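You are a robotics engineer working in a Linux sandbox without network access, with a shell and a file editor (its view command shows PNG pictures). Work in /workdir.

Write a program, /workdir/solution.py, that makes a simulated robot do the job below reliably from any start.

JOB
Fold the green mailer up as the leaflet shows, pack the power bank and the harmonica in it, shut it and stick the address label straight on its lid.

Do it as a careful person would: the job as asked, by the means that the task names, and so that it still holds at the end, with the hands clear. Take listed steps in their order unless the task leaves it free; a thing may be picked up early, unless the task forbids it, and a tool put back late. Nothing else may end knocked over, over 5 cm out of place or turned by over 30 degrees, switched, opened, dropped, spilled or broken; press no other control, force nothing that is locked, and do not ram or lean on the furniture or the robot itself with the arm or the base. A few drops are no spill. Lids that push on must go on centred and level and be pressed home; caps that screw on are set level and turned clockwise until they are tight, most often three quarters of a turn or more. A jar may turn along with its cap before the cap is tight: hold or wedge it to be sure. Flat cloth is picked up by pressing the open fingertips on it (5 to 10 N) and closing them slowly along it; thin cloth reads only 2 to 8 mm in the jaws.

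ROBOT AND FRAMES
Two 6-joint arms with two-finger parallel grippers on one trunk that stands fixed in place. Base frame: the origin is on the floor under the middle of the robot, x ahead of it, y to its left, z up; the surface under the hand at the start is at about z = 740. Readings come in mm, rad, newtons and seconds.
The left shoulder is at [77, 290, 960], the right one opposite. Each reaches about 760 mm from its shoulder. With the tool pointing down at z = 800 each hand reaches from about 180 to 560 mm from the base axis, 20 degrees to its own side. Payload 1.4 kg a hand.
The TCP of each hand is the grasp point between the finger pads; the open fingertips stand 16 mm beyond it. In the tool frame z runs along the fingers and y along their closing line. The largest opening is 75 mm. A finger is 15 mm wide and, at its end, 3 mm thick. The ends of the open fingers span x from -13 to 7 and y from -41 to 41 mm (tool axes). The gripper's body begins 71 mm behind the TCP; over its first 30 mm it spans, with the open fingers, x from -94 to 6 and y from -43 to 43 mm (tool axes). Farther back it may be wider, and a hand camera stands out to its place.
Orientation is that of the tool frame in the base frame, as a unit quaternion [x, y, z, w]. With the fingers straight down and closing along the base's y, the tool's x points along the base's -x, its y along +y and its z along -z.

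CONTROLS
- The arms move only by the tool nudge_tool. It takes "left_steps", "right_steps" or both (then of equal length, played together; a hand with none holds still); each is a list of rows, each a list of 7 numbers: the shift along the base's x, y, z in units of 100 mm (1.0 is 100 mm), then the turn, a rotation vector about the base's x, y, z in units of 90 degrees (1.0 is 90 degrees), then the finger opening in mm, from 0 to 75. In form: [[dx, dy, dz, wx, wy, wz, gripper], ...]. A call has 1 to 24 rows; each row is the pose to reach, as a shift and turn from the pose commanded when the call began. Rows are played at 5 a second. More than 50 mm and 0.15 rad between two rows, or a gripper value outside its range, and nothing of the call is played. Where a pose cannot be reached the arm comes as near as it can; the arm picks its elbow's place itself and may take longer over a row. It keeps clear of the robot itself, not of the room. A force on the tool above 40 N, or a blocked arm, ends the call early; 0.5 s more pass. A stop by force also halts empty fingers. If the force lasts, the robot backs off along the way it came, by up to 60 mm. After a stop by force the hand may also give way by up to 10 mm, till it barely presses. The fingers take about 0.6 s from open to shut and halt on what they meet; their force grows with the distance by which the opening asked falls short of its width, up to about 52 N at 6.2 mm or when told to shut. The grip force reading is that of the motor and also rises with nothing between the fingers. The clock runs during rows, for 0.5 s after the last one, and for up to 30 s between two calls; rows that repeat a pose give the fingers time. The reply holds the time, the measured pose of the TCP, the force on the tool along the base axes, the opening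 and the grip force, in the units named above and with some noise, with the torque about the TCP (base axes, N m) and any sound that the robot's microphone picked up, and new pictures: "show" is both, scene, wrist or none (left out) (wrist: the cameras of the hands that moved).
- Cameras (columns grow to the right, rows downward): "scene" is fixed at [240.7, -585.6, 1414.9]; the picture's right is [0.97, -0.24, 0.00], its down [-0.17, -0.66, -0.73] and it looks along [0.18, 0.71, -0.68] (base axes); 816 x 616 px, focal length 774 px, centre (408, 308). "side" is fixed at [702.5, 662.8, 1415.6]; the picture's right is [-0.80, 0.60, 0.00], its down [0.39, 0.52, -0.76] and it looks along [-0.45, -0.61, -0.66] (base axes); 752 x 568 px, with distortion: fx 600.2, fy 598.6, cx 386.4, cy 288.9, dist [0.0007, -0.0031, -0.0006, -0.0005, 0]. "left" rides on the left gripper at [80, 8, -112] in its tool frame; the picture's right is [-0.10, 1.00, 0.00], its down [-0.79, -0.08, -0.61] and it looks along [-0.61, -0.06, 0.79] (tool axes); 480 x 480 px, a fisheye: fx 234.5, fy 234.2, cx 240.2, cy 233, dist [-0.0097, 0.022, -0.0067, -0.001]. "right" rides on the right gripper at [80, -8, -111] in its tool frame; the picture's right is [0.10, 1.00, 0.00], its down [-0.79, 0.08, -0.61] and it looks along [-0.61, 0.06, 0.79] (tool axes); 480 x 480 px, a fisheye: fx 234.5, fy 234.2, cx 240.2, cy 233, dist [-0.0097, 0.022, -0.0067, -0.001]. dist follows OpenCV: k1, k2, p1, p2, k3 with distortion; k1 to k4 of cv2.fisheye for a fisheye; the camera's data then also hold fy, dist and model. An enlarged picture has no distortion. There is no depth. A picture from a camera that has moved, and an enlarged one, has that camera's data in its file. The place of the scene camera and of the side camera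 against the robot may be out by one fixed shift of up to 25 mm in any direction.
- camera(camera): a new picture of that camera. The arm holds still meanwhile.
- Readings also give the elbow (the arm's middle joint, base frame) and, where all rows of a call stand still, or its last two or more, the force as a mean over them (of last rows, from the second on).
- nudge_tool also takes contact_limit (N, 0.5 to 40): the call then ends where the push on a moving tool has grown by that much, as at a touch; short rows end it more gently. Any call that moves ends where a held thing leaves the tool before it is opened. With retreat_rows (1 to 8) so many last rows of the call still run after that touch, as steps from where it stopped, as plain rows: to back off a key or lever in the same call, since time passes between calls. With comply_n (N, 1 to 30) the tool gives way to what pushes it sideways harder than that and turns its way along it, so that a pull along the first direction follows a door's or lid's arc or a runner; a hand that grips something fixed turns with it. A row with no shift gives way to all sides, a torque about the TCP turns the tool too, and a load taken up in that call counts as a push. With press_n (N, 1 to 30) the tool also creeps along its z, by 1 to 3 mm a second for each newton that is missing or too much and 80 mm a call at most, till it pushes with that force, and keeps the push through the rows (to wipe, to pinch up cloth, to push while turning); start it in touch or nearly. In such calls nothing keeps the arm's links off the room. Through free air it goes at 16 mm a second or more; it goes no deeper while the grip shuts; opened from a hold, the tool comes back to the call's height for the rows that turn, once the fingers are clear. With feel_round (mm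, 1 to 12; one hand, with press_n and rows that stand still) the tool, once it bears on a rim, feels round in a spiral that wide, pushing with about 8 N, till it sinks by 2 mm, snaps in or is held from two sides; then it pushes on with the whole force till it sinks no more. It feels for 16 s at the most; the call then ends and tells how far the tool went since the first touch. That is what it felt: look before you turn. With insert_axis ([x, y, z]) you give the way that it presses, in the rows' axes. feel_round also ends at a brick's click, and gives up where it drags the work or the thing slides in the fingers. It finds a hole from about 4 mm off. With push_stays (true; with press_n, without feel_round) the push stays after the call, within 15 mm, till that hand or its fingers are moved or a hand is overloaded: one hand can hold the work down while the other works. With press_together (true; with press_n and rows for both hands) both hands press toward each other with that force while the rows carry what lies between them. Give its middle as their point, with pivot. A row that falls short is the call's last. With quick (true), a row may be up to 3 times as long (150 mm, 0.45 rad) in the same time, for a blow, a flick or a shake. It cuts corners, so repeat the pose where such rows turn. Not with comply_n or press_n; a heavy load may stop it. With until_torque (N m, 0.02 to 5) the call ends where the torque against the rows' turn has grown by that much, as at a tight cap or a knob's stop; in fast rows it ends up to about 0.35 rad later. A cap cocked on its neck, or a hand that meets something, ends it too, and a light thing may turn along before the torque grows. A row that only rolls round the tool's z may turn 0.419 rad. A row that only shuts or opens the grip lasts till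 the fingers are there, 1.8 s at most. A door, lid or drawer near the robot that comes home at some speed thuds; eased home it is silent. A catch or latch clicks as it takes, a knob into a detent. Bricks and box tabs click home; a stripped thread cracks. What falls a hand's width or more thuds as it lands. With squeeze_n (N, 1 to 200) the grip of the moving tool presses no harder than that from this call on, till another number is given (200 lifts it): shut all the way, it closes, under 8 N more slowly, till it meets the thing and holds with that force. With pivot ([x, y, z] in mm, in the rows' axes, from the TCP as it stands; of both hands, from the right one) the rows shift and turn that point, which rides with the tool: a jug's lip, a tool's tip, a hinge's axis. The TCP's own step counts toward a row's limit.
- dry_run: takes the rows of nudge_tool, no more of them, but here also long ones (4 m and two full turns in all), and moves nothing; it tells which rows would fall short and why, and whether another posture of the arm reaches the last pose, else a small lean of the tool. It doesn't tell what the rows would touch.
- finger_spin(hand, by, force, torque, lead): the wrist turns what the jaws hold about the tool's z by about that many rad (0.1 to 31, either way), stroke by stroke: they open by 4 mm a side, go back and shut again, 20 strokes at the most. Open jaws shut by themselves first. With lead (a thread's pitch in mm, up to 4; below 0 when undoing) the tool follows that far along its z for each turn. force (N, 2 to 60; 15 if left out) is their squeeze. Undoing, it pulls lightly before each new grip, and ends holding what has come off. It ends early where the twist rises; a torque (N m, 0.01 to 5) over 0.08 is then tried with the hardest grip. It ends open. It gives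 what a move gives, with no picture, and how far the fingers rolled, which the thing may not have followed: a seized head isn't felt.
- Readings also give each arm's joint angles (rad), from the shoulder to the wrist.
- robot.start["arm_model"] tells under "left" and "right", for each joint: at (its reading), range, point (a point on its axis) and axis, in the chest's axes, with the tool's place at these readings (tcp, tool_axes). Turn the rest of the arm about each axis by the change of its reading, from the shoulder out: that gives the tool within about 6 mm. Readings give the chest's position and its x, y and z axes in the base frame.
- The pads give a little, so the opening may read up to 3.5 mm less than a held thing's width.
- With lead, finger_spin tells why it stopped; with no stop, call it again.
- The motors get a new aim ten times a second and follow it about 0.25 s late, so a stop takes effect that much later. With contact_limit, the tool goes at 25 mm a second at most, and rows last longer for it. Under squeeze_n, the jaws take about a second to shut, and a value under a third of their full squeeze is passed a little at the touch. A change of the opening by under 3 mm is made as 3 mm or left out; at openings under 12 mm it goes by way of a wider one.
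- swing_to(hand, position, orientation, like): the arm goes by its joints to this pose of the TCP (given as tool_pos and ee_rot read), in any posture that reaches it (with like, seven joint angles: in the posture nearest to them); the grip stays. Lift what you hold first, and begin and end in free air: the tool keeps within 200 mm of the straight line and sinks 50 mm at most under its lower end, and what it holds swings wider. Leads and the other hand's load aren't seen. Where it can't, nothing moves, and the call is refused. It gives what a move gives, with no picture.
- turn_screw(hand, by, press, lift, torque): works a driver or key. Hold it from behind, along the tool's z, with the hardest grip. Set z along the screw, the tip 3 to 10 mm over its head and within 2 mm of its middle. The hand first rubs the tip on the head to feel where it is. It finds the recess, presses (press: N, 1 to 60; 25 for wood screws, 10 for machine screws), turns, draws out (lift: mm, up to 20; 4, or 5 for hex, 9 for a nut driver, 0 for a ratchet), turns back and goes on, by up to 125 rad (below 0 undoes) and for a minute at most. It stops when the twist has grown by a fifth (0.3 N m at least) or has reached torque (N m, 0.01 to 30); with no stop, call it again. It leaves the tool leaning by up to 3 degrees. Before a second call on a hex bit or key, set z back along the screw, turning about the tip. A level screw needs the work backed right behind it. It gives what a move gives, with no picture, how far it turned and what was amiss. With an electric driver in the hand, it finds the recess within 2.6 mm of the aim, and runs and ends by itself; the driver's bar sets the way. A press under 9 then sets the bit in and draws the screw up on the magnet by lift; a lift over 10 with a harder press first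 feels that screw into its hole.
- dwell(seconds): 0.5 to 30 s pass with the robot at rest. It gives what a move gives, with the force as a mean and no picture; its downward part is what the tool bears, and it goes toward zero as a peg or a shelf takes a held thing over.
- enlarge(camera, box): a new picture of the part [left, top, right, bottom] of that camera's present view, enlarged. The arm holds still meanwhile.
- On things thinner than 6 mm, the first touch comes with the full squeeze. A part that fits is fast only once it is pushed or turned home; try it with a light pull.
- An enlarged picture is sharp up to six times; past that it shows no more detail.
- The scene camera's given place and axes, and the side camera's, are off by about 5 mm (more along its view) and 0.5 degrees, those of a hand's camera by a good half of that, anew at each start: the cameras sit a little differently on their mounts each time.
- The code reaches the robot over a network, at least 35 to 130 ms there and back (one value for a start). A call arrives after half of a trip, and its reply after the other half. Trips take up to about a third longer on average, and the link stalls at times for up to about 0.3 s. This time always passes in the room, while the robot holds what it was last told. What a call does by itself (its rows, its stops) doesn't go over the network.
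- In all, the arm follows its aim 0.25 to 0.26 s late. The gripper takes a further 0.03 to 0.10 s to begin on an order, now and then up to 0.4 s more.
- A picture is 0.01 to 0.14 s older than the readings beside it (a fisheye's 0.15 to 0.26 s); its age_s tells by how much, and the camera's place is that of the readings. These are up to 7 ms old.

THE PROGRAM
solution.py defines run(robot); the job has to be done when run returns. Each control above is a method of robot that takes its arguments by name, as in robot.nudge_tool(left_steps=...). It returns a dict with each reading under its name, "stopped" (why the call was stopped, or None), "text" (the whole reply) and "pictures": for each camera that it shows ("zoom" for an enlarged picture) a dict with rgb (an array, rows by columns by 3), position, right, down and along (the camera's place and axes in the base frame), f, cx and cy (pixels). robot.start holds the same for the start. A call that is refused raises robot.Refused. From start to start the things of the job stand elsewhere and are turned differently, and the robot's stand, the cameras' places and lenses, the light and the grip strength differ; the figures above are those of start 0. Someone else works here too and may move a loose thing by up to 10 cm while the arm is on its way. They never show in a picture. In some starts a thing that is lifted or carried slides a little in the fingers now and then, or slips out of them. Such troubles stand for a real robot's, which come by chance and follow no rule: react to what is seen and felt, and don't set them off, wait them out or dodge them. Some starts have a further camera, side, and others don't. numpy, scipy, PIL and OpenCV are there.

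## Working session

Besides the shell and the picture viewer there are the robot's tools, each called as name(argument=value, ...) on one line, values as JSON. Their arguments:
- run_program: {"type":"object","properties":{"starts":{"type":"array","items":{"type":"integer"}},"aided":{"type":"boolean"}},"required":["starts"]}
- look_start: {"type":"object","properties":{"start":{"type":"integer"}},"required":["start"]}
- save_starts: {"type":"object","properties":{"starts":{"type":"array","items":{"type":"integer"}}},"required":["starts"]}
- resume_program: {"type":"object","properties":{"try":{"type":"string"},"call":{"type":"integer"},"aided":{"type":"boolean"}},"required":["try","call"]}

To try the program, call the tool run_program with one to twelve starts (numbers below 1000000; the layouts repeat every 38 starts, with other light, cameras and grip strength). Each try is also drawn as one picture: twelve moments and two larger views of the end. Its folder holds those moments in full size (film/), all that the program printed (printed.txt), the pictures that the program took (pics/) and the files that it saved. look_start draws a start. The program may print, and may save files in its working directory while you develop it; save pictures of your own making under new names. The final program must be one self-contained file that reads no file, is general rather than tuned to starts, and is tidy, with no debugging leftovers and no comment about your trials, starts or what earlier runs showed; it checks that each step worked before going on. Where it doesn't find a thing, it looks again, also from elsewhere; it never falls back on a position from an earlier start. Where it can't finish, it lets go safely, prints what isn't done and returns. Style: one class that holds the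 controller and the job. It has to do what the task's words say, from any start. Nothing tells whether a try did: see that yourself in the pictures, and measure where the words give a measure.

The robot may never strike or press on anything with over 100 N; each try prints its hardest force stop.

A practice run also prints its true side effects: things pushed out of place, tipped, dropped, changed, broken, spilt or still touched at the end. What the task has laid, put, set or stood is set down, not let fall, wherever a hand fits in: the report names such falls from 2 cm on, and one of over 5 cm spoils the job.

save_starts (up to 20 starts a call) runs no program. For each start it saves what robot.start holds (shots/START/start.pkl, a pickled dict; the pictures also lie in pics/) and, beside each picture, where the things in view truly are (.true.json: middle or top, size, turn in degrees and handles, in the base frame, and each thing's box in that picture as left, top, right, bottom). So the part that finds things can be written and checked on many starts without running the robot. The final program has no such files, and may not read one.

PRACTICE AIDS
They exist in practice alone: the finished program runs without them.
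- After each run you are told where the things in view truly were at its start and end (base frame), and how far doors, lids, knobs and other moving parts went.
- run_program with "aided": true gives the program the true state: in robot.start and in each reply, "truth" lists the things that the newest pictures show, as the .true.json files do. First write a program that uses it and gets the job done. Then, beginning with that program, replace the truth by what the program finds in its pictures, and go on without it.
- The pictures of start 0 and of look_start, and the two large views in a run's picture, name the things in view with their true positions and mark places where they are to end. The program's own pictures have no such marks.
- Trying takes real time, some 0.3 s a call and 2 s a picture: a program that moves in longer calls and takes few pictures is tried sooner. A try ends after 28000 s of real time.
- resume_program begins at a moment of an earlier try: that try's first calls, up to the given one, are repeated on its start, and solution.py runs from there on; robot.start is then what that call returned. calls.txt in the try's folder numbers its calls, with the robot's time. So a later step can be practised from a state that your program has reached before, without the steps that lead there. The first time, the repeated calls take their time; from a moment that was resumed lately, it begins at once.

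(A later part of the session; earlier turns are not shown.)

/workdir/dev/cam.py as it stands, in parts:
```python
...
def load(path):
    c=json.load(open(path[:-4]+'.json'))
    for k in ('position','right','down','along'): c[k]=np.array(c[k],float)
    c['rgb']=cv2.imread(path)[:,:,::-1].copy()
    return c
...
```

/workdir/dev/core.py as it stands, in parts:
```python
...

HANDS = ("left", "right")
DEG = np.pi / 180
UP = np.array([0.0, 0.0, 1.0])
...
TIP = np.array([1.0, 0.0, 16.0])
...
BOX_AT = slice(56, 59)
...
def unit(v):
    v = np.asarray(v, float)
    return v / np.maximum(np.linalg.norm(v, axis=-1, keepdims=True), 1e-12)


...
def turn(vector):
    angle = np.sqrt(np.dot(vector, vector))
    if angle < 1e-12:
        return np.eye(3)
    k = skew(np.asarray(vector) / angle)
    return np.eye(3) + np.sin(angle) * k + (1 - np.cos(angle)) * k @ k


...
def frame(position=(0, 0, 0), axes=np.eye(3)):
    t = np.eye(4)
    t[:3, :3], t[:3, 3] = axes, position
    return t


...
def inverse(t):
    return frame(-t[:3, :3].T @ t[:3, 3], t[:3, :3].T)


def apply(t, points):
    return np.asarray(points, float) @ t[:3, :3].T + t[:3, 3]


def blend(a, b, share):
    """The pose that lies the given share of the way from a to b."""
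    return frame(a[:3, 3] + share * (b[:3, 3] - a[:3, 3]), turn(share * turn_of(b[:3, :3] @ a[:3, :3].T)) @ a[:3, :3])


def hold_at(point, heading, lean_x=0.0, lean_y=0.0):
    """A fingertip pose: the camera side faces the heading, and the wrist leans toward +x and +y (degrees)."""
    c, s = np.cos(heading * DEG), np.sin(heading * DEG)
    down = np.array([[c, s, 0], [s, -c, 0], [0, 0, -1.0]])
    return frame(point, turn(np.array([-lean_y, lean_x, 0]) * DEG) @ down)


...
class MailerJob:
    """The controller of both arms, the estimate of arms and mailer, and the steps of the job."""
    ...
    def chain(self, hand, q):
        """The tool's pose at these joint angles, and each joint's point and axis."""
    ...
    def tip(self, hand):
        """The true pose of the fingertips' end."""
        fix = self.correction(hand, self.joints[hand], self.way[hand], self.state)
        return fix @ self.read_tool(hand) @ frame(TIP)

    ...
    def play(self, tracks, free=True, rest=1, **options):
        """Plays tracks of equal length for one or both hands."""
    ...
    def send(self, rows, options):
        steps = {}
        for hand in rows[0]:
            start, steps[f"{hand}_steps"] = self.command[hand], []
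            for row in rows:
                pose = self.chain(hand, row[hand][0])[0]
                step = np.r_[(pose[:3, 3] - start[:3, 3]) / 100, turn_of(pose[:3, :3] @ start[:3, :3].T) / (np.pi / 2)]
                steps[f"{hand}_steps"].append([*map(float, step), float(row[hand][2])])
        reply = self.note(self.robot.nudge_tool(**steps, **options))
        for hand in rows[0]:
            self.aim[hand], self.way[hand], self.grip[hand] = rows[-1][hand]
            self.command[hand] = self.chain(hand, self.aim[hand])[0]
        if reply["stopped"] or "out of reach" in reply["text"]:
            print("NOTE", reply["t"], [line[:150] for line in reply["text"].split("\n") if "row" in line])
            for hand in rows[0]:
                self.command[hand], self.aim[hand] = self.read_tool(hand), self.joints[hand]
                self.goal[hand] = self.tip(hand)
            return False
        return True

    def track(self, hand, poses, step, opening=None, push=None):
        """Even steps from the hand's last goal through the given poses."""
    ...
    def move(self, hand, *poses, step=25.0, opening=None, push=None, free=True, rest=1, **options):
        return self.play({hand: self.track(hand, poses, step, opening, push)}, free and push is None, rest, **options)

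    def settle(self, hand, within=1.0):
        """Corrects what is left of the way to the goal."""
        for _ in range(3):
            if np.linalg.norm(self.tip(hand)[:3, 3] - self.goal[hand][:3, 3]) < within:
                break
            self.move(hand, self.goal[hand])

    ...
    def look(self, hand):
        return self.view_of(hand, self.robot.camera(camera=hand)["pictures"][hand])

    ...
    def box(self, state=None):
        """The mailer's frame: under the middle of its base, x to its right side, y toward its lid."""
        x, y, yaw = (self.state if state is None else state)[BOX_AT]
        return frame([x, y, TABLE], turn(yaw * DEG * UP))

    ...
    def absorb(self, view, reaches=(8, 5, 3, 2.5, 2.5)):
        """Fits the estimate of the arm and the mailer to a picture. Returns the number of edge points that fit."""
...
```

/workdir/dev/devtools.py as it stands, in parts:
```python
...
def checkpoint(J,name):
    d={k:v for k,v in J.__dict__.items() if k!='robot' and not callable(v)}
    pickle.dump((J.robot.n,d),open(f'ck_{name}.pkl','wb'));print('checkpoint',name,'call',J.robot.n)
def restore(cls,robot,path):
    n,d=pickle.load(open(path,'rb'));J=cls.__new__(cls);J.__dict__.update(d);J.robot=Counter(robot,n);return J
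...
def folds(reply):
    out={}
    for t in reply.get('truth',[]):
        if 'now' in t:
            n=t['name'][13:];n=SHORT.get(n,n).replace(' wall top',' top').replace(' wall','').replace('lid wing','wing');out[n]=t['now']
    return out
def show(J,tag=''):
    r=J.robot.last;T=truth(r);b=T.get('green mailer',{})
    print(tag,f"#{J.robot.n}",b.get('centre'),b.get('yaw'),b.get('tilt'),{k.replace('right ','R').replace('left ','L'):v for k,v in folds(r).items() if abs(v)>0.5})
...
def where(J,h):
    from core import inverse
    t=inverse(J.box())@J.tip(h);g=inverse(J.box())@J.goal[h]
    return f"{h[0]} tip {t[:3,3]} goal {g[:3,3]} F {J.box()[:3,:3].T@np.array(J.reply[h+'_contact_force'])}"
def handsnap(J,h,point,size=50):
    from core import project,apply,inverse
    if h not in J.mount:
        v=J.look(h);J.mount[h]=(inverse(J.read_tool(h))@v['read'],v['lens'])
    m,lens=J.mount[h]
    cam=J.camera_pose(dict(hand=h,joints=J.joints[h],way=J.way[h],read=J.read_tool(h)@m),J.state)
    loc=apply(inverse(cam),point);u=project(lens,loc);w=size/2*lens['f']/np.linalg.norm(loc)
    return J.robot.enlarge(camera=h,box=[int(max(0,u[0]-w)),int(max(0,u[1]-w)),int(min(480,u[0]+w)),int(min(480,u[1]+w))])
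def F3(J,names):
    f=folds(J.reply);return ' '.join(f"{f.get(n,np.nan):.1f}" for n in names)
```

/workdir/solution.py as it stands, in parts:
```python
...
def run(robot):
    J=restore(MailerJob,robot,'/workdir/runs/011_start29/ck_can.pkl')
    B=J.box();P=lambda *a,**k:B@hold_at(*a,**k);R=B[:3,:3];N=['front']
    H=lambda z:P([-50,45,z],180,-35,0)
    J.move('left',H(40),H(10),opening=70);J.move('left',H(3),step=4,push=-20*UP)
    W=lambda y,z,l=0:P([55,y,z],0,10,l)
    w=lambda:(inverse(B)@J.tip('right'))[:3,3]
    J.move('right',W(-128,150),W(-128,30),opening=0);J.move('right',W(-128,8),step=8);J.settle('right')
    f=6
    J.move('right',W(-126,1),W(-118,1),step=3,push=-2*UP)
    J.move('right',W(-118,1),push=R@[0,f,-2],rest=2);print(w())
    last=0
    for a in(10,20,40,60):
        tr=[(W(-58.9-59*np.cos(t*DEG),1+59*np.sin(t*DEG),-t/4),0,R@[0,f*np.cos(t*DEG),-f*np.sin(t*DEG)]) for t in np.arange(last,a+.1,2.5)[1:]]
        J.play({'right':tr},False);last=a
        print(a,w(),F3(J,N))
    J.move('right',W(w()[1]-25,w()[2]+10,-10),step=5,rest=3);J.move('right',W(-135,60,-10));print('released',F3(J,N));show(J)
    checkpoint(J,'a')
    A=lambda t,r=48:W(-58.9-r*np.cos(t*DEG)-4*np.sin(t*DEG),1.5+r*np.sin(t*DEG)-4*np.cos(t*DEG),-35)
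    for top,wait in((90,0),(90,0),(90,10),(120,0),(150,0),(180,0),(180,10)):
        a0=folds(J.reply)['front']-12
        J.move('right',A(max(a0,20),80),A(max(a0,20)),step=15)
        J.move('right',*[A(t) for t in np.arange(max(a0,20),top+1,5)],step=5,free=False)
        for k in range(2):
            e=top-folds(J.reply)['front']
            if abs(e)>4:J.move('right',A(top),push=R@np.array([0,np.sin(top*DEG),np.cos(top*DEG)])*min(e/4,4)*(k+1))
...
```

resume_program(try="runs/011_start29", call=37, aided=true)

```text
start 29: the program ran to its end; ended at 240 s after 55 calls; force stops 0; side effects: parcel is still touched; parcel back is still touched; picture: runs/015_start29/film.png
truly, at the start (base frame, mm): green mailer middle [404.0, -6.0, 741.0], turned -78.0 degrees; power bank middle [446.0, 327.0, 749.0], turned -57.0 degrees; green mailer inside top [408.0, -6.0, 743.0], turned -78.0 degrees; harmonica middle [325.0, 286.0, 749.0], turned -133.0 degrees; address label middle [359.0, -351.0, 815.0], turned -85.0 degrees; green mailer right front ear middle [345.0, -148.0, 741.0], turned to -0.0 degrees (shut 90.0, open 0.0); green mailer left inner wall middle [364.0, 186.0, 741.0], turned to 0.0 degrees (shut 90.0, open 0.0); green mailer left wall top middle [370.0, 155.0, 741.0], turned to 0.0 degrees (shut 90.0, open 0.0); green mailer front wall middle [318.0, -24.0, 741.0], turned to 0.0 degrees (shut 90.0, open 0.0); green mailer left outer wall middle [377.0, 123.0, 741.0], turned to -0.0 degrees (shut 90.0, open 0.0); green mailer right outer wall middle [431.0, -136.0, 741.0], turned to -0.0 degrees (shut 90.0, open 0.0); green mailer right wall top middle [438.0, -168.0, 741.0], turned to 0.0 degrees (shut 90.0, open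 0.0); green mailer left back ear middle [463.0, 135.0, 741.0], turned to 0.0 degrees (shut 90.0, open 0.0); green mailer right inner wall middle [445.0, -199.0, 741.0], turned to 0.0 degrees (shut 90.0, open 0.0); green mailer left front ear middle [293.0, 99.0, 741.0], turned to -0.0 degrees (shut 90.0, open 0.0); green mailer right back ear middle [515.0, -112.0, 741.0], turned to 0.0 degrees (shut 90.0, open 0.0)
truly, at the end (base frame, mm): green mailer middle [409.0, -4.0, 741.0], turned -77.0 degrees; power bank middle [446.0, 327.0, 749.0], turned -57.0 degrees; green mailer inside top [413.0, -4.0, 743.0], turned -77.0 degrees; harmonica middle [325.0, 286.0, 749.0], turned -133.0 degrees; address label middle [359.0, -351.0, 815.0], turned -85.0 degrees; green mailer back wall middle [495.0, 15.0, 741.0], turned to -0.0 degrees (shut 90.0, open 0.0); green mailer left back ear middle [465.0, 138.0, 742.0], turned to 0.1 degrees (shut 90.0, open 0.0); green mailer left outer wall middle [379.0, 125.0, 742.0], turned to 0.0 degrees (shut 90.0, open 0.0); green mailer front wall middle [323.0, -24.0, 742.0], turned to -0.0 degrees (shut 90.0, open 0.0); green mailer right front ear middle [352.0, -147.0, 742.0], turned to 0.0 degrees (shut 90.0, open 0.0); green mailer left wall top middle [372.0, 156.0, 742.0], turned to -0.0 degrees (shut 90.0, open 0.0); green mailer left inner wall middle [365.0, 187.0, 742.0], turned to -0.0 degrees (shut 90.0, open 0.0); green mailer left lid wing middle [555.0, 145.0, 742.0], turned to 0.0 degrees (shut 90.0, open 0.0); green mailer left front ear middle [296.0, 99.0, 742.0], turned to 0.0 degrees (shut 90.0, open 0.0); green mailer lid middle [579.0, 34.0, 741.0], turned to 0.0 degrees (shut 90.0, open 0.0); green mailer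 right outer wall middle [438.0, -134.0, 742.0], turned to -0.0 degrees (shut 90.0, open 0.0)
truly, parts that move: green mailer right front ear turns from 90 (shut) to 0 (open) degrees: -0 at the start, -0 to -0 on the way, 0 at the end; green mailer left inner wall turns from 90 (shut) to 0 (open) degrees: 0 at the start, 0 to 0 on the way, -0 at the end; green mailer left wall top turns from 90 (shut) to 0 (open) degrees: 0 at the start, 0 to 0 on the way, -0 at the end; green mailer front wall turns from 90 (shut) to 0 (open) degrees: 0 at the start, 0 to 0 on the way, -0 at the end; green mailer left outer wall turns from 90 (shut) to 0 (open) degrees: -0 at the start, -0 to -0 on the way, 0 at the end; green mailer right outer wall turns from 90 (shut) to 0 (open) degrees: -0 at the start, -0 to -0 on the way, -0 at the end; green mailer right wall top turns from 90 (shut) to 0 (open) degrees: 0 at the start, 0 to 0 on the way, -0 at the end; green mailer left back ear turns from 90 (shut) to 0 (open) degrees: 0 at the start, 0 to 0.1 on the way, 0.1 at the end
[  57.1 -113.2    2.0]
10 [ 41.7 -69.7  24.4] -0.0
20 [ 44.1 -70.3  31.9] -0.0
40 [ 49.0 -74.5  45.2] -0.0
60 [ 53.3 -77.9  49.7] -0.0
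released -0.0
 #50 [408.0, -4.0, 741.0] -77.0 0 {}
checkpoint a call 50
90 0 r tip [ 43.3 -39.2  68.4] goal [ 55.0 -62.9  49.5] F [-1.9  2.7 -4.4] -0.0
released -0.0
90 0 r tip [ 49.3 -38.0  67.4] goal [ 55.0 -62.9  49.5] F [-0.2 -0.9  0.8] -0.0
released -0.0
90 10 r tip [ 45.7 -39.5  69.2] goal [ 55.0 -62.9  49.5] F [-0.4 -1.9  2.6] -0.0
released -0.0
120 0 r tip [ 54.1 -30.2  50.6] goal [ 55.0 -38.4  45.1] F [ 2.7 -5.8  3.1] -0.0
released -0.0
150 0 r tip [ 58.2 -23.5  22.7] goal [ 55.0 -19.3  29.0] F [-0.3 -1.3 -3.1] -0.0
released -0.0
180 0 r tip [ 56.7 -14.6   2.2] goal [ 55.0 -10.9   5.5] F [0.1 0.1 3.7] 0.0
released -0.0
180 10 r tip [ 55.2 -13.4   2.2] goal [ 55.0 -10.9   5.5] F [0.0 1.1 0.4] 0.0
released 0.0
later #92 [409.0, -4.0, 741.0] -77.0 0 {}
checkpoint b call 92
```

```bash
cd /workdir; python3 - <<'E'
s=open('solution.py').read()
s=s.replace("""    J.move('right',W(-128,150),W(-128,30),opening=0);J.move('right',W(-128,8),step=8);J.settle('right')
    f=6
    J.move('right',W(-126,1),W(-118,1),step=3,push=-2*UP)
    J.move('right',W(-118,1),push=R@[0,f,-2],rest=2);print(w())
""","""    J.move('right',W(-125,150),W(-125,30),opening=0);J.move('right',W(-125,8),step=8);J.settle('right')
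    f=6
    J.move('right',W(-125,-1),step=3,push=-4*UP);print(w())
    J.move('right',W(-118,-1),step=3,push=R@[0,2,-4]);print(w())
    J.move('right',W(-118,-1),push=R@[0,f+1,-4],rest=2);print(w())
    handsnap(J,'right',apply(B,w()),40)
""").replace("        print(a,w(),F3(J,N))\n","        print(a,w(),F3(J,N))\n        if folds(J.reply)['front']<1 and a>10:return\n").replace("P([55,y,z],0,10,l)","P([55,y,z],0,3,l+4)")
open('solution.py','w').write(s)
E
```

```text
(no output)
```

resume_program(try="runs/011_start29", call=37, aided=true)

```text
start 29: the program ran to its end; ended at 101 s after 14 calls; force stops 0; side effects: parcel is still touched; parcel back is still touched; picture: runs/016_start29/film.png
truly, at the start (base frame, mm): green mailer middle [404.0, -6.0, 741.0], turned -78.0 degrees; power bank middle [446.0, 327.0, 749.0], turned -57.0 degrees; green mailer inside top [408.0, -6.0, 743.0], turned -78.0 degrees; harmonica middle [325.0, 286.0, 749.0], turned -133.0 degrees; address label middle [359.0, -351.0, 815.0], turned -85.0 degrees; green mailer right front ear middle [345.0, -148.0, 741.0], turned to -0.0 degrees (shut 90.0, open 0.0); green mailer left inner wall middle [364.0, 186.0, 741.0], turned to 0.0 degrees (shut 90.0, open 0.0); green mailer left wall top middle [370.0, 155.0, 741.0], turned to 0.0 degrees (shut 90.0, open 0.0); green mailer front wall middle [318.0, -24.0, 741.0], turned to 0.0 degrees (shut 90.0, open 0.0); green mailer left outer wall middle [377.0, 123.0, 741.0], turned to -0.0 degrees (shut 90.0, open 0.0); green mailer right outer wall middle [431.0, -136.0, 741.0], turned to -0.0 degrees (shut 90.0, open 0.0); green mailer right wall top middle [438.0, -168.0, 741.0], turned to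 0.0 degrees (shut 90.0, open 0.0); green mailer left back ear middle [463.0, 135.0, 741.0], turned to 0.0 degrees (shut 90.0, open 0.0); green mailer right inner wall middle [445.0, -199.0, 741.0], turned to 0.0 degrees (shut 90.0, open 0.0); green mailer left front ear middle [293.0, 99.0, 741.0], turned to -0.0 degrees (shut 90.0, open 0.0); green mailer right back ear middle [515.0, -112.0, 741.0], turned to 0.0 degrees (shut 90.0, open 0.0)
truly, at the end (base frame, mm): green mailer middle [409.0, -4.0, 741.0], turned -77.0 degrees; power bank middle [446.0, 327.0, 749.0], turned -57.0 degrees; green mailer inside top [413.0, -3.0, 743.0], turned -77.0 degrees; harmonica middle [325.0, 286.0, 749.0], turned -133.0 degrees; address label middle [359.0, -351.0, 815.0], turned -85.0 degrees; green mailer front wall middle [323.0, -23.0, 742.0], turned to 0.5 degrees (shut 90.0, open 0.0); green mailer back wall middle [495.0, 16.0, 741.0], turned to -0.0 degrees (shut 90.0, open 0.0); green mailer left back ear middle [465.0, 139.0, 742.0], turned to 0.0 degrees (shut 90.0, open 0.0); green mailer left outer wall middle [379.0, 126.0, 742.0], turned to 0.0 degrees (shut 90.0, open 0.0); green mailer right front ear middle [352.0, -146.0, 742.0], turned to 0.0 degrees (shut 90.0, open 0.0); green mailer left wall top middle [372.0, 157.0, 742.0], turned to -0.0 degrees (shut 90.0, open 0.0); green mailer right outer wall middle [438.0, -133.0, 742.0], turned to -0.0 degrees (shut 90.0, open 0.0); green mailer left inner wall middle [365.0, 188.0, 742.0], turned to -0.0 degrees (shut 90.0, open 0.0); green mailer left lid wing middle [555.0, 146.0, 742.0], turned to 0.0 degrees (shut 90.0, open 0.0); green mailer left front ear middle [296.0, 100.0, 742.0], turned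 to 0.0 degrees (shut 90.0, open 0.0); green mailer lid middle [579.0, 35.0, 741.0], turned to 0.0 degrees (shut 90.0, open 0.0)
truly, parts that move: green mailer right front ear turns from 90 (shut) to 0 (open) degrees: -0 at the start, -0 to -0 on the way, 0 at the end; green mailer left inner wall turns from 90 (shut) to 0 (open) degrees: 0 at the start, 0 to 0 on the way, -0 at the end; green mailer left wall top turns from 90 (shut) to 0 (open) degrees: 0 at the start, 0 to 0 on the way, -0 at the end; green mailer front wall turns from 90 (shut) to 0 (open) degrees: 0 at the start, 0 to 6 on the way, 0.5 at the end; green mailer left outer wall turns from 90 (shut) to 0 (open) degrees: -0 at the start, -0 to -0 on the way, 0 at the end; green mailer right outer wall turns from 90 (shut) to 0 (open) degrees: -0 at the start, -0 to -0 on the way, -0 at the end; green mailer right wall top turns from 90 (shut) to 0 (open) degrees: 0 at the start, 0 to 0 on the way, -0 at the end; green mailer left back ear turns from 90 (shut) to 0 (open) degrees: 0 at the start, 0 to 0 on the way, 0 at the end
[  57.3 -126.9   -0.3]
[  56.1 -124.4   -0.5]
[  58.3 -114.1   -0.2]
10 [  59.0 -113.0    6.4] 6.0
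20 [ 45.0 -72.0  28.5] 0.5
```

```bash
cd /workdir; cat > solution.py <<'E'
import sys,pickle,copy
sys.path.insert(0,'/workdir/dev')
from core import *
from devtools import *
def run(robot):
    J=restore(MailerJob,robot,'/workdir/runs/011_start29/ck_can.pkl')
    B=J.box();P=lambda *a,**k:B@hold_at(*a,**k);R=B[:3,:3];N=['front']
    H=lambda z:P([-25,45,z],180,-40,0)
    J.move('left',H(40),H(10),opening=70);J.move('left',H(3),step=4,push=-25*UP)
    J.move('right',P([35,-125,150],0))
    for op,lean,f in((0,0,10),(40,-8,6),(40,-8,10),(0,10,14)):
        off=frame([0,op/2,0])
        W=lambda y,z,l=0:P([35,y,z],0,0,l+lean)@off
        w=lambda:(inverse(B)@J.tip('right')@inverse(off))[:3,3]
        print('variant',op,lean,f,(inverse(B)@W(0,0))[:3,3])
        if op and (inverse(B)@W(0,0))[1,3]<0:off=inverse(off);print('flip')
        J.move('right',W(-124,40),opening=op);J.move('right',W(-124,8),step=8);J.settle('right')
        J.move('right',W(-124,-1),step=3,push=-4*UP);print(w())
        J.move('right',W(-117,-1),push=R@[0,f+1,-4]);print(w())
        last=0
        for a in(25,60):
            tr=[(W(-58-59*np.cos(t*DEG),1+59*np.sin(t*DEG),-t/4),op,R@[0,f*np.cos(t*DEG),-f*np.sin(t*DEG)]) for t in np.arange(last,a+.1,5)[1:]]
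            J.play({'right':tr},False,rest=0);last=a
            print(a,w(),F3(J,N))
            if folds(J.reply)['front']<10:break
        J.move('right',W(w()[1]-25,w()[2]+15,-10),step=5,rest=3);J.move('right',W(-135,60,-10));show(J,'released')
        if folds(J.reply)['front']>10:break
    else:return
    checkpoint(J,'a')
    off=np.eye(4);lean=0;J.move('right',W(-135,60,-20),opening=0)
    A=lambda t,r=48:W(-58-r*np.cos(t*DEG)-4*np.sin(t*DEG),1.5+r*np.sin(t*DEG)-4*np.cos(t*DEG),-35)
    for top,wait in((90,0),(90,0),(90,10),(120,0),(150,0),(180,0),(180,10)):
        a0=folds(J.reply)['front']-12
        J.move('right',A(max(a0,12),80),A(max(a0,12)),step=15)
        J.move('right',*[A(t) for t in np.arange(max(a0,12),top+1,5)],step=5,free=False)
        for k in range(2):
            e=top-folds(J.reply)['front']
            if abs(e)>4:J.move('right',A(top),push=R@np.array([0,np.sin(top*DEG),np.cos(top*DEG)])*min(e/4,4)*(k+1))
        if wait:J.robot.dwell(seconds=wait)
        print(top,wait,where(J,'right'),F3(J,N))
        J.move('right',*[A(t) for t in np.arange(top,top*.4,-10)],A(top*.4,80),step=12,rest=2,free=False);print('released',F3(J,N))
    J.robot.dwell(seconds=20);J.move('right',J.goal['right']);show(J,'later')
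    checkpoint(J,'b')
E
```

```text
(no output)
```

resume_program(try="runs/011_start29", call=37, aided=true)

```text
start 29: the program ran to its end; ended at 147 s after 42 calls; force stops 0; side effects: parcel is still touched; parcel back is still touched; picture: runs/017_start29/film.png
truly, at the start (base frame, mm): green mailer middle [404.0, -6.0, 741.0], turned -78.0 degrees; power bank middle [446.0, 327.0, 749.0], turned -57.0 degrees; green mailer inside top [408.0, -6.0, 743.0], turned -78.0 degrees; harmonica middle [325.0, 286.0, 749.0], turned -133.0 degrees; address label middle [359.0, -351.0, 815.0], turned -85.0 degrees; green mailer right front ear middle [345.0, -148.0, 741.0], turned to -0.0 degrees (shut 90.0, open 0.0); green mailer left inner wall middle [364.0, 186.0, 741.0], turned to 0.0 degrees (shut 90.0, open 0.0); green mailer left wall top middle [370.0, 155.0, 741.0], turned to 0.0 degrees (shut 90.0, open 0.0); green mailer front wall middle [318.0, -24.0, 741.0], turned to 0.0 degrees (shut 90.0, open 0.0); green mailer left outer wall middle [377.0, 123.0, 741.0], turned to -0.0 degrees (shut 90.0, open 0.0); green mailer right outer wall middle [431.0, -136.0, 741.0], turned to -0.0 degrees (shut 90.0, open 0.0); green mailer right wall top middle [438.0, -168.0, 741.0], turned to 0.0 degrees (shut 90.0, open 0.0); green mailer left back ear middle [463.0, 135.0, 741.0], turned to 0.0 degrees (shut 90.0, open 0.0); green mailer right inner wall middle [445.0, -199.0, 741.0], turned to 0.0 degrees (shut 90.0, open 0.0); green mailer left front ear middle [293.0, 99.0, 741.0], turned to -0.0 degrees (shut 90.0, open 0.0); green mailer right back ear middle [515.0, -112.0, 741.0], turned to 0.0 degrees (shut 90.0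, open 0.0)
truly, at the end (base frame, mm): green mailer middle [417.0, 0.0, 741.0], turned -75.0 degrees; power bank middle [446.0, 327.0, 749.0], turned -57.0 degrees; green mailer inside top [421.0, 1.0, 743.0], turned -75.0 degrees; harmonica middle [325.0, 286.0, 749.0], turned -133.0 degrees; address label middle [359.0, -351.0, 815.0], turned -85.0 degrees; green mailer back wall middle [502.0, 22.0, 742.0], turned to 0.0 degrees (shut 90.0, open 0.0); green mailer front wall middle [332.0, -22.0, 742.0], turned to 0.5 degrees (shut 90.0, open 0.0); green mailer left back ear middle [469.0, 144.0, 742.0], turned to 0.1 degrees (shut 90.0, open 0.0); green mailer left outer wall middle [384.0, 128.0, 742.0], turned to 0.1 degrees (shut 90.0, open 0.0); green mailer left wall top middle [376.0, 160.0, 742.0], turned to -0.0 degrees (shut 90.0, open 0.0); green mailer lid middle [586.0, 44.0, 742.0], turned to -0.0 degrees (shut 90.0, open 0.0); green mailer right front ear middle [365.0, -144.0, 742.0], turned to 0.0 degrees (shut 90.0, open 0.0); green mailer left lid wing middle [559.0, 154.0, 742.0], turned to 0.0 degrees (shut 90.0, open 0.0); green mailer left front ear middle [301.0, 100.0, 742.0], turned to 0.1 degrees (shut 90.0, open 0.0); green mailer left inner wall middle [368.0, 191.0, 742.0], turned to -0.0 degrees (shut 90.0, open 0.0); green mailer right back ear middle [533.0, -100.0, 742.0], turned to 0.0 degrees (shut 90.0, open 0.0)
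truly, parts that move: green mailer right front ear turns from 90 (shut) to 0 (open) degrees: -0 at the start, -0 to -0 on the way, 0 at the end; green mailer left inner wall turns from 90 (shut) to 0 (open) degrees: 0 at the start, 0 to 0 on the way, -0 at the end; green mailer left wall top turns from 90 (shut) to 0 (open) degrees: 0 at the start, 0 to 0 on the way, -0 at the end; green mailer front wall turns from 90 (shut) to 0 (open) degrees: 0 at the start, 0 to 13.5 on the way, 0.5 at the end; green mailer left outer wall turns from 90 (shut) to 0 (open) degrees: -0 at the start, -0 to 0.1 on the way, 0.1 at the end; green mailer right outer wall turns from 90 (shut) to 0 (open) degrees: -0 at the start, -0 to 0.1 on the way, 0.1 at the end; green mailer right wall top turns from 90 (shut) to 0 (open) degrees: 0 at the start, 0 to 0 on the way, -0 at the end; green mailer left back ear turns from 90 (shut) to 0 (open) degrees: 0 at the start, 0 to 0.1 on the way, 0.1 at the end
variant 0 0 10 [35.0  0.0  0.0]
[  36.2 -125.7   -0.6]
[  35.3 -113.1   -0.1]
25 [ 14.0 -58.0  39.7] 0.2
released #48 [408.0, -3.0, 741.0] -78.0 0 {}
variant 40 -8 6 [ 35.0 -19.8  -2.8]
flip
[  35.2 -125.4   -0.1]
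[  33.1 -111.8    0.4]
25 [ 22.7 -78.5  33.1] 0.6
released #58 [408.0, -3.0, 741.0] -78.0 0 {'front': 0.6}
variant 40 -8 10 [ 35.0 -19.8  -2.8]
flip
[  34.9 -127.2   -0.1]
[  32.3 -110.0    0.6]
25 [  34.1 -108.6   14.1] 13.5
60 [ 28.5 -77.8  42.8] 0.0
released #69 [408.0, -3.0, 741.0] -78.0 0 {}
variant 0 10 14 [35.0  0.0  0.0]
[  34.4 -123.1   -0.6]
[  35.1 -100.8   -0.1]
25 [ 15.0 -44.1  31.2] 0.5
released #79 [417.0, 0.0, 741.0] -75.0 0 {}
```

```bash
cd /workdir; cat > solution.py <<'E'
import sys,pickle,copy
sys.path.insert(0,'/workdir/dev')
from core import *
from devtools import *
def run(robot):
    J=restore(MailerJob,robot,'/workdir/runs/011_start29/ck_can.pkl')
    B=J.box();P=lambda *a,**k:B@hold_at(*a,**k);R=B[:3,:3];N=['right front ear']
    H=lambda z:P([-40,-65,z],180,-35,0)
    J.move('left',H(40),H(10),opening=70);J.move('left',H(3),step=4,push=-18*UP)
    W=lambda x,z,l=-3:P([x,-85,z],-90,l,0)
    w=lambda:(inverse(B)@J.tip('right'))[:3,3]
    J.move('right',W(163,150),W(163,30),opening=0);J.move('right',W(163,8),step=8);J.settle('right')
    f=6
    J.move('right',W(163,-1),step=3,push=-4*UP)
    J.move('right',W(156,-1),push=R@[-f,0,-4],rest=2);print(w())
    last=0
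    for a in(10,30,60):
        tr=[(W(100+57*np.cos(t*DEG),1+57*np.sin(t*DEG),-3+t/4),0,R@[-f*np.cos(t*DEG),0,-f*np.sin(t*DEG)]) for t in np.arange(last,a+.1,2.5)[1:]]
        J.play({'right':tr},False);last=a
        print(a,w(),F3(J,N))
    J.move('right',W(w()[0]+25,w()[2]+15,10),step=5,rest=3);J.move('right',W(180,60,20));show(J,'released')
    if folds(J.reply)[N[0]]<10:return
    checkpoint(J,'a')
    A=lambda t,r=46:W(100+r*np.cos(t*DEG)+4*np.sin(t*DEG),1.5+r*np.sin(t*DEG)-4*np.cos(t*DEG),35)
    for top,wait in((90,0),(90,0),(90,20),(120,0),(150,0),(180,0),(180,20)):
        a0=max(folds(J.reply)[N[0]]-12,12)
        J.move('right',A(a0,80),A(a0),step=15)
        J.move('right',*[A(t) for t in np.arange(a0,top+1,5)],step=5,free=False)
        for k in range(2):
            e=top-folds(J.reply)[N[0]]
            if abs(e)>4:J.move('right',A(top),push=R@np.array([-np.sin(top*DEG),0,np.cos(top*DEG)])*min(e/6,2)*(k+1))
        if wait:J.robot.dwell(seconds=wait)
        print(top,wait,where(J,'right'),F3(J,N))
        J.move('right',*[A(t) for t in np.arange(top,top*.4,-10)],A(top*.4,80),step=12,rest=2,free=False);print('released',F3(J,N))
    J.robot.dwell(seconds=20);J.move('right',J.goal['right']);show(J,'later')
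    checkpoint(J,'b')
E
```

```text
(no output)
```

resume_program(try="runs/011_start29", call=37, aided=true)

```text
start 29: the program ran to its end; ended at 237 s after 44 calls; force stops 0; side effects: parcel is still touched; parcel front is still touched; picture: runs/018_start29/film.png
truly, at the start (base frame, mm): green mailer middle [404.0, -6.0, 741.0], turned -78.0 degrees; power bank middle [446.0, 327.0, 749.0], turned -57.0 degrees; green mailer inside top [408.0, -6.0, 743.0], turned -78.0 degrees; harmonica middle [325.0, 286.0, 749.0], turned -133.0 degrees; address label middle [359.0, -351.0, 815.0], turned -85.0 degrees; green mailer right front ear middle [345.0, -148.0, 741.0], turned to -0.0 degrees (shut 90.0, open 0.0); green mailer left inner wall middle [364.0, 186.0, 741.0], turned to 0.0 degrees (shut 90.0, open 0.0); green mailer left wall top middle [370.0, 155.0, 741.0], turned to 0.0 degrees (shut 90.0, open 0.0); green mailer front wall middle [318.0, -24.0, 741.0], turned to 0.0 degrees (shut 90.0, open 0.0); green mailer left outer wall middle [377.0, 123.0, 741.0], turned to -0.0 degrees (shut 90.0, open 0.0); green mailer right outer wall middle [431.0, -136.0, 741.0], turned to -0.0 degrees (shut 90.0, open 0.0); green mailer right wall top middle [438.0, -168.0, 741.0], turned to 0.0 degrees (shut 90.0, open 0.0); green mailer left back ear middle [463.0, 135.0, 741.0], turned to 0.0 degrees (shut 90.0, open 0.0); green mailer right inner wall middle [445.0, -199.0, 741.0], turned to 0.0 degrees (shut 90.0, open 0.0); green mailer left front ear middle [293.0, 99.0, 741.0], turned to -0.0 degrees (shut 90.0, open 0.0); green mailer right back ear middle [515.0, -112.0, 741.0], turned to 0.0 degrees (shut 90.0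, open 0.0)
truly, at the end (base frame, mm): green mailer middle [406.0, -4.0, 741.0], turned -78.0 degrees; power bank middle [446.0, 327.0, 749.0], turned -57.0 degrees; green mailer inside top [410.0, -3.0, 743.0], turned -78.0 degrees; harmonica middle [325.0, 286.0, 749.0], turned -133.0 degrees; address label middle [359.0, -351.0, 815.0], turned -85.0 degrees; green mailer front wall middle [320.0, -21.0, 741.0], turned to -0.0 degrees (shut 90.0, open 0.0); green mailer right front ear middle [340.0, -113.0, 767.0], turned to 103.8 degrees (shut 90.0, open 0.0); green mailer left front ear middle [296.0, 103.0, 742.0], turned to 0.0 degrees (shut 90.0, open 0.0); green mailer left outer wall middle [379.0, 126.0, 742.0], turned to 0.0 degrees (shut 90.0, open 0.0); green mailer right outer wall middle [432.0, -133.0, 742.0], turned to -0.0 degrees (shut 90.0, open 0.0); green mailer right wall top middle [439.0, -165.0, 742.0], turned to -0.0 degrees (shut 90.0, open 0.0); green mailer left wall top middle [373.0, 158.0, 742.0], turned to -0.0 degrees (shut 90.0, open 0.0); green mailer right inner wall middle [445.0, -196.0, 742.0], turned to 0.0 degrees (shut 90.0, open 0.0); green mailer left inner wall middle [366.0, 189.0, 742.0], turned to -0.0 degrees (shut 90.0, open 0.0); green mailer back wall middle [492.0, 14.0, 742.0], turned to -0.0 degrees (shut 90.0, open 0.0); green mailer left back ear middle [466.0, 137.0, 742.0], turned to 0.0 degrees (shut 90.0, open 0.0)
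truly, parts that move: green mailer right front ear turns from 90 (shut) to 0 (open) degrees: -0 at the start, -0 to 172 on the way, 103.8 at the end; green mailer left inner wall turns from 90 (shut) to 0 (open) degrees: 0 at the start, 0 to 0 on the way, -0 at the end; green mailer left wall top turns from 90 (shut) to 0 (open) degrees: 0 at the start, 0 to 0 on the way, -0 at the end; green mailer front wall turns from 90 (shut) to 0 (open) degrees: 0 at the start, 0 to 0 on the way, -0 at the end; green mailer left outer wall turns from 90 (shut) to 0 (open) degrees: -0 at the start, -0 to -0 on the way, 0 at the end; green mailer right outer wall turns from 90 (shut) to 0 (open) degrees: -0 at the start, -0 to -0 on the way, -0 at the end; green mailer right wall top turns from 90 (shut) to 0 (open) degrees: 0 at the start, 0 to 0 on the way, -0 at the end; green mailer left back ear turns from 90 (shut) to 0 (open) degrees: 0 at the start, 0 to 0 on the way, 0 at the end
[156.9 -82.0  -0.2]
10 [154.6 -82.8   9.5] 10.2
30 [148.9 -82.6  26.2] 29.4
60 [129.1 -82.1  47.2] 61.4
released #51 [406.0, -3.0, 741.0] -78.0 0 {'Rfront ear': 27.8}
checkpoint a call 51
90 0 r tip [103.9 -85.2  45.9] goal [103.4 -85.0  47.6] F [ 3.7  7.8 -4.1] 91.0
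released 45.0
90 0 r tip [106.2 -85.0  46.3] goal [105.6 -85.0  47.3] F [ 3.5  8.3 -2.9] 88.3
released 46.7
90 20 r tip [105.4 -85.9  45.7] goal [104.2 -85.0  47.5] F [ 2.7  5.8 -2.6] 89.1
released 52.6
120 0 r tip [ 80.7 -83.9  43.7] goal [ 80.0 -85.0  43.1] F [ 1.9 -0.8  4.1] 119.3
released 61.1
150 0 r tip [ 63.1 -85.6  27.9] goal [ 62.2 -85.0  28.0] F [1.7 0.5 2.0] 147.4
released 79.2
180 0 r tip [ 56.5 -86.1   9.2] goal [ 54.0 -85.0   5.5] F [ 3.8  1.5 10.7] 172.0
released 97.6
180 20 r tip [ 56.3 -84.9   9.5] goal [ 54.0 -85.0   5.5] F [3.5 2.2 9.8] 172.0
released 103.8
later #81 [406.0, -4.0, 741.0] -78.0 0 {'Rfront ear': 103.8}
checkpoint b call 81
```

```bash
cd /workdir
python3 - <<'E'
s=open('dev/core.py').read()
s=s.replace('''        if reply["stopped"] or "out of reach"''','''        LOG.append({h: (self.aim[h].copy(), self.joints[h].copy(), reply[h + "_contact_force"], reply[h + "_ft_torque"]) for h in HANDS})
        if reply["stopped"] or "out of reach"''').replace('HANDS = (','LOG = []\nHANDS = (')
s+='''
    # ---- touching the mailer

    def at(self, point, heading, lean_x=0.0, lean_y=0.0, side=1):
        """A fingertip pose given in the mailer's frame for its right side, mirrored for side -1."""
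        return self.box() @ hold_at(np.multiply(point, [side, 1, 1]), heading if side > 0 else 180 - heading,
                                    side * lean_x, lean_y)

    def along(self, vector, side=1):
        return self.box()[:3, :3] @ np.multiply(vector, [side, 1, 1])

    def where(self, hand, side=1):
        return apply(inverse(self.box()), self.tip(hand)[:3, 3]) * [side, 1, 1]

    def press(self, hand, pose, force):
        """Sets the shut fingers down at a pose and leans on it."""
        self.move(hand, frame(UP * 30) @ pose, opening=0)
        self.move(hand, frame(UP * 7) @ pose, step=8)
        self.settle(hand, 1.5)
        self.play({hand: self.track(hand, [pose], 3, push=-2 * UP) + [(pose, 0, -f * UP) for f in (4, force / 2, force)]}, False)
'''
open('dev/core.py','w').write(s)
E
cat > solution.py <<'E'
import sys,pickle,copy
sys.path.insert(0,'/workdir/dev')
from core import *
from devtools import *
def run(robot):
    J=restore(MailerJob,robot,'/workdir/runs/011_start29/ck_cal.pkl')
    S={'left':-1,'right':1}
    for h,s in S.items():
        J.move(h,J.at([135,0,120],-70,10,0,s));J.press(h,J.at([135,0,3],-70,10,0,s),6)
    B=J.box();G=frame([400,0,740],turn(-90*DEG*UP));g0=dict(J.goal)
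    tr={}
    for h in S:
        tr[h]=[]
        ps=[blend(B,G,t)@inverse(B)@g0[h] for t in np.linspace(0,1,9)]
        for a,b in zip(ps,ps[1:]):tr[h].append((b,0,-6*UP+3*unit(b[:3,3]-a[:3,3])))
    J.play(tr,False);show(J)
    for h in S:print(where(J,h))
    J.play({h:[(J.tip(h),0,-3*UP)]+[(frame(UP*z)@J.tip(h),0,None) for z in(5,15,40,70)] for h in S},False,rest=2);show(J)
    J.spread[56:59,56:59]+=np.diag([10,10,5])**2;J.state[BOX_AT]=[400,0,-90]
    for h in S:print(J.absorb(J.look(h),(30,20,12,8,5,3,2.5)),J.state[BOX_AT])
    checkpoint(J,'can')
    N=['front'];w=lambda:J.where('right')
    J.move('left',J.at([0,15,70],-20,35,15,-1));J.press('left',J.at([-10,15,3],-20,35,15,-1),28);hold=J.goal['left'];print(where(J,'left'))
    checkpoint(J,'hold')
    W=lambda y,z,l=0:J.at([28,y,z],0,0,l)
    for f,ft in((13,3),(16,3)):
        J.move('right',W(-125,70));J.press('right',W(-125,-1),4);print(w())
        J.play({'right':[(W(-118,-1),0,J.along([0,f*k,-4])) for k in(.3,.6,1)],'left':[(hold,0,J.along([0,-f*k/2,-28])) for k in(.3,.6,1)]},False);print(w())
        y0=w()[1];last=0
        for a in(12,24,40,65):
            ts=np.linspace(last,a,4)[1:];last=a
            J.play({'right':[(W(y0+59-59*np.cos(t*DEG),1+59*np.sin(t*DEG),-t/5),0,J.along([0,f*np.cos(t*DEG),-f*np.sin(t*DEG)])+min(t/15,1)*ft*J.along([0,np.sin(t*DEG),np.cos(t*DEG)])) for t in ts]},False,rest=0)
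            print(a,where(J,'right'),F3(J,N))
            if folds(J.reply)['front']<2:break
        J.play({'right':[(J.tip('right'),0,None)]*2+[(W(w()[1]-k*8,w()[2]+k*5,-10),0,None) for k in range(1,5)],'left':[(hold,0,-28*UP)]*6},False);show(J,'released')
        if folds(J.reply)['front']>10:break
    checkpoint(J,'a')
    pickle.dump(LOG,open('log.pkl','wb'))
E
```

```text
(no output)
```

resume_program(try="runs/011_start29", call=32, aided=true)

```text
start 29: the program ran to its end; ended at 127 s after 37 calls; force stops 0; side effects: parcel is still touched; picture: runs/019_start29/film.png
truly, at the start (base frame, mm): green mailer middle [404.0, -6.0, 741.0], turned -78.0 degrees; power bank middle [446.0, 327.0, 749.0], turned -57.0 degrees; green mailer inside top [408.0, -6.0, 743.0], turned -78.0 degrees; harmonica middle [325.0, 286.0, 749.0], turned -133.0 degrees; address label middle [359.0, -351.0, 815.0], turned -85.0 degrees; green mailer right front ear middle [345.0, -148.0, 741.0], turned to -0.0 degrees (shut 90.0, open 0.0); green mailer left inner wall middle [364.0, 186.0, 741.0], turned to 0.0 degrees (shut 90.0, open 0.0); green mailer left wall top middle [370.0, 155.0, 741.0], turned to 0.0 degrees (shut 90.0, open 0.0); green mailer front wall middle [318.0, -24.0, 741.0], turned to 0.0 degrees (shut 90.0, open 0.0); green mailer left outer wall middle [377.0, 123.0, 741.0], turned to -0.0 degrees (shut 90.0, open 0.0); green mailer right outer wall middle [431.0, -136.0, 741.0], turned to -0.0 degrees (shut 90.0, open 0.0); green mailer right wall top middle [438.0, -168.0, 741.0], turned to 0.0 degrees (shut 90.0, open 0.0); green mailer left back ear middle [463.0, 135.0, 741.0], turned to 0.0 degrees (shut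 90.0, open 0.0); green mailer right inner wall middle [445.0, -199.0, 741.0], turned to 0.0 degrees (shut 90.0, open 0.0); green mailer left front ear middle [293.0, 99.0, 741.0], turned to -0.0 degrees (shut 90.0, open 0.0); green mailer right back ear middle [515.0, -112.0, 741.0], turned to 0.0 degrees (shut 90.0, open 0.0)
truly, at the end (base frame, mm): green mailer middle [433.0, 2.0, 741.0], turned -86.0 degrees; power bank middle [446.0, 327.0, 749.0], turned -57.0 degrees; green mailer inside top [437.0, 2.0, 743.0], turned -86.0 degrees; harmonica middle [325.0, 286.0, 749.0], turned -133.0 degrees; address label middle [359.0, -351.0, 815.0], turned -85.0 degrees; green mailer front wall middle [345.0, -4.0, 742.0], turned to 0.9 degrees (shut 90.0, open 0.0); green mailer back wall middle [521.0, 8.0, 742.0], turned to 0.0 degrees (shut 90.0, open 0.0); green mailer right front ear middle [355.0, -130.0, 742.0], turned to -0.0 degrees (shut 90.0, open 0.0); green mailer right outer wall middle [442.0, -131.0, 742.0], turned to 0.0 degrees (shut 90.0, open 0.0); green mailer left outer wall middle [424.0, 134.0, 742.0], turned to 0.0 degrees (shut 90.0, open 0.0); green mailer left front ear middle [338.0, 121.0, 742.0], turned to -0.0 degrees (shut 90.0, open 0.0); green mailer right back ear middle [528.0, -118.0, 742.0], turned to 0.0 degrees (shut 90.0, open 0.0); green mailer left back ear middle [511.0, 133.0, 742.0], turned to 0.0 degrees (shut 90.0, open 0.0); green mailer right wall top middle [444.0, -163.0, 742.0], turned to 0.0 degrees (shut 90.0, open 0.0); green mailer left wall top middle [421.0, 166.0, 742.0], turned to 0.0 degrees (shut 90.0, open 0.0); green mailer lid middle [607.0, 14.0, 742.0], turned to -0.0 degrees (shut 90.0, open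 0.0)
truly, parts that move: green mailer right front ear turns from 90 (shut) to 0 (open) degrees: -0 at the start, -0 to -0 on the way, -0 at the end; green mailer left inner wall turns from 90 (shut) to 0 (open) degrees: 0 at the start, 0 to 0 on the way, -0 at the end; green mailer left wall top turns from 90 (shut) to 0 (open) degrees: 0 at the start, 0 to 0.1 on the way, 0 at the end; green mailer front wall turns from 90 (shut) to 0 (open) degrees: 0 at the start, 0 to 1 on the way, 0.9 at the end; green mailer left outer wall turns from 90 (shut) to 0 (open) degrees: -0 at the start, -0 to -0 on the way, 0 at the end; green mailer right outer wall turns from 90 (shut) to 0 (open) degrees: -0 at the start, -0 to -0 on the way, 0 at the end; green mailer right wall top turns from 90 (shut) to 0 (open) degrees: 0 at the start, 0 to 0.1 on the way, 0 at the end; green mailer left back ear turns from 90 (shut) to 0 (open) degrees: 0 at the start, 0 to 0 on the way, 0 at the end
 #41 [403.0, -3.0, 741.0] -86.0 0 {}
l tip [-139.4   24.0    4.3] goal [-138.8   25.4    3.0] F [-1.8 -9.3  7.7]
r tip [127.8 -29.8   2.6] goal [125.4 -30.7   3.0] F [ 1.8 10.0  4.6]
 #42 [403.0, -3.0, 742.0] -87.0 0 {}
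115 [403.3  -2.9 -86.3]
112 [403.1  -2.3 -86.4]
checkpoint can call 44
l tip [ 3.8 12.5 -2.5] goal [10.0 15.0  3.0] F [-3.5 -5.8 30.6]
checkpoint hold call 51
NOTE 102.1 ['right hand out of reach, approached as far as the arm can: row 11 (row 11: the arm would meet the other arm; short by 8.0 mm and 0.07 rad)']
NOTE 102.9 ['right hand out of reach, approached as far as the arm can: row 1 (row 1: the arm would meet the other arm; short by 28.0 mm and 0.105 rad)']
[  29.7 -127.8   -0.5]
NOTE 111.9 ['stopped in row 5 (left hand): the arm was blocked (hand on something outside); the commanded pose is now the measured one']
[  28.9 -119.8    0.3]
12 r tip [  5.8 -43.5  30.5] goal [  28.0 -118.5   13.3] F [-2.2  1.0 -3.9] 1.0
NOTE 115.5 ['right hand out of reach, approached as far as the arm can: row 6 (row 6: the arm would meet the other arm; short by 9.0 mm and 0.087 rad)', 'stopped in row 7 (left hand): the arm was blocked (hand on something outside); the commanded pose is now the measured one']
released #61 [432.0, 2.0, 741.0] -86.0 0 {'front': 1.0}
[  29.3 -126.3   -0.5]
NOTE 124.5 ['left hand out of reach, approached as far as the arm can: row 5 (row 5: the arm would meet the other arm; short by 10.0 mm and 0.035 rad)', 'right hand out of reach, approached as far as the arm can: row 5 (row 5: the arm would meet the other arm; short by 31.0 mm and 0.122 rad)', 'stopped in row 6 (left hand): the arm was blocked (hand on something outside); the commanded pose is now the measured one']
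[  24.9 -106.7    0.4]
NOTE 125.9 ['right hand out of reach, approached as far as the arm can: row 4 (row 4: the arm would meet the other arm; short by 16.0 mm and 0.052 rad)']
12 r tip [ 16.3 -23.9  38.6] goal [ 16.3 -23.9  38.6] F [-1.1 -0.9 -2.5] 0.9
NOTE 126.8 ['left hand out of reach, approached as far as the arm can: row 1 (row 1: the arm would meet the other arm; short by 35.0 mm and 0.087 rad)']
released #69 [433.0, 2.0, 741.0] -86.0 0 {'front': 0.9}
checkpoint a call 69
```

```bash
cd /workdir; cat > dev/t11.py <<'E'
import sys,pickle
sys.path.insert(0,'dev')
from core import *
from devtools import *
class Rb: start=pickle.load(open('shots/29/start.pkl','rb'))
J=MailerJob(Rb);L=pickle.load(open('runs/019_start29/log.pkl','rb'))
X=[];Y=[]
for r in L:
    for h,(aim,q,F,T) in r.items():
        t,p,a=J.chain(h,q);tau=np.cross(a,t[:3,3]-p)@np.array(F)/1000+a@np.array(T)
        if abs(aim-q).max()>1e-9:X.append(aim-q);Y.append(-tau)
X=np.array(X);Y=np.array(Y)
for j in range(6):
    A=np.c_[X[:,j],np.ones(len(X))];c=np.linalg.lstsq(A,Y[:,j],rcond=None)[0];print(j,np.round(c,2).tolist(),round((Y[:,j]-A@c).std(),2),round(abs(X[:,j]).max()/DEG,1))
for h in HANDS:
    m=J.model[h];print(m['range'].T/DEG)
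t,p,a=J.chain('right',J.joints['right']);print(apply(inverse(t@frame(TIP)),p));print(p)
for r in L[15:24]:print([ (np.round((v[0]-v[1])/DEG,1).tolist(),np.round(np.linalg.norm(J.chain(h,v[0])[0][:3,3]-J.chain(h,v[1])[0][:3,3]))) for h,v in r.items() if h=='left'])
E
python3 dev/t11.py; sed -n 50,60p runs/019_start29/calls.txt | cut -c1-200
```

```text
0 [7.25, -0.05] 0.54 5.3
1 [44.03, 0.45] 2.58 11.5
2 [36.92, 0.31] 1.43 7.2
3 [2.27, -0.29] 1.13 16.7
4 [6.23, 0.08] 0.59 16.3
5 [2.18, -0.06] 0.21 6.6
[[-148.0  -88.0    2.0  -88.0    2.0 -118.0]
 [ 173.0  118.0  175.0   88.0  178.0  118.0]]
[[-148.0  -88.0    2.0  -88.0    2.0 -118.0]
 [ 173.0  118.0  175.0   88.0  178.0  118.0]]
[[ 251.2 -176.6   13.6]
 [ 233.6 -165.5  -26.9]
 [ 172.9 -124.7 -280.6]
 [ -44.3    1.3 -256.3]
 [ -79.1   19.9 -182.3]
 [ -45.0   -0.0 -146.9]]
[[  59.9 -299.9  919.0]
 [  77.1 -289.6  959.9]
 [ 136.2 -254.3 1214.8]
 [ 352.0 -125.2 1194.6]
 [ 386.9 -104.3 1121.3]
 [ 353.2 -123.7 1085.3]]
[([0.1, -0.2, 0.7, 1.3, -0.8, 0.2], np.float64(9.0))]
[([-0.0, 9.9, 3.8, -4.7, 13.1, -3.3], np.float64(119.0))]
[([0.1, 9.8, 3.9, -4.7, 13.2, -3.3], np.float64(119.0))]
[([0.1, 9.8, 3.9, -4.7, 13.2, -3.3], np.float64(119.0))]
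[([0.1, 9.7, 4.1, -4.8, 13.3, -3.3], np.float64(119.0))]
[([0.1, 9.7, 4.1, -4.9, 13.3, -3.3], np.float64(119.0))]
[([0.1, 9.7, 4.1, -4.9, 13.5, -3.4], np.float64(119.0))]
[([0.1, 9.7, 4.1, -4.9, 13.5, -3.4], np.float64(119.0))]
[([0.1, 9.7, 4.1, -4.9, 13.5, -3.4], np.float64(119.0))]
50 96.9 s nudge_tool
51 99.3 s nudge_tool
52 102.1 s nudge_tool
53 102.9 s nudge_tool
54 105.5 s nudge_tool
55 106.5 s nudge_tool
56 107.5 s nudge_tool
57 108.4 s nudge_tool
58 110.4 s nudge_tool
59 111.9 s nudge_tool
60 113.5 s nudge_tool
```

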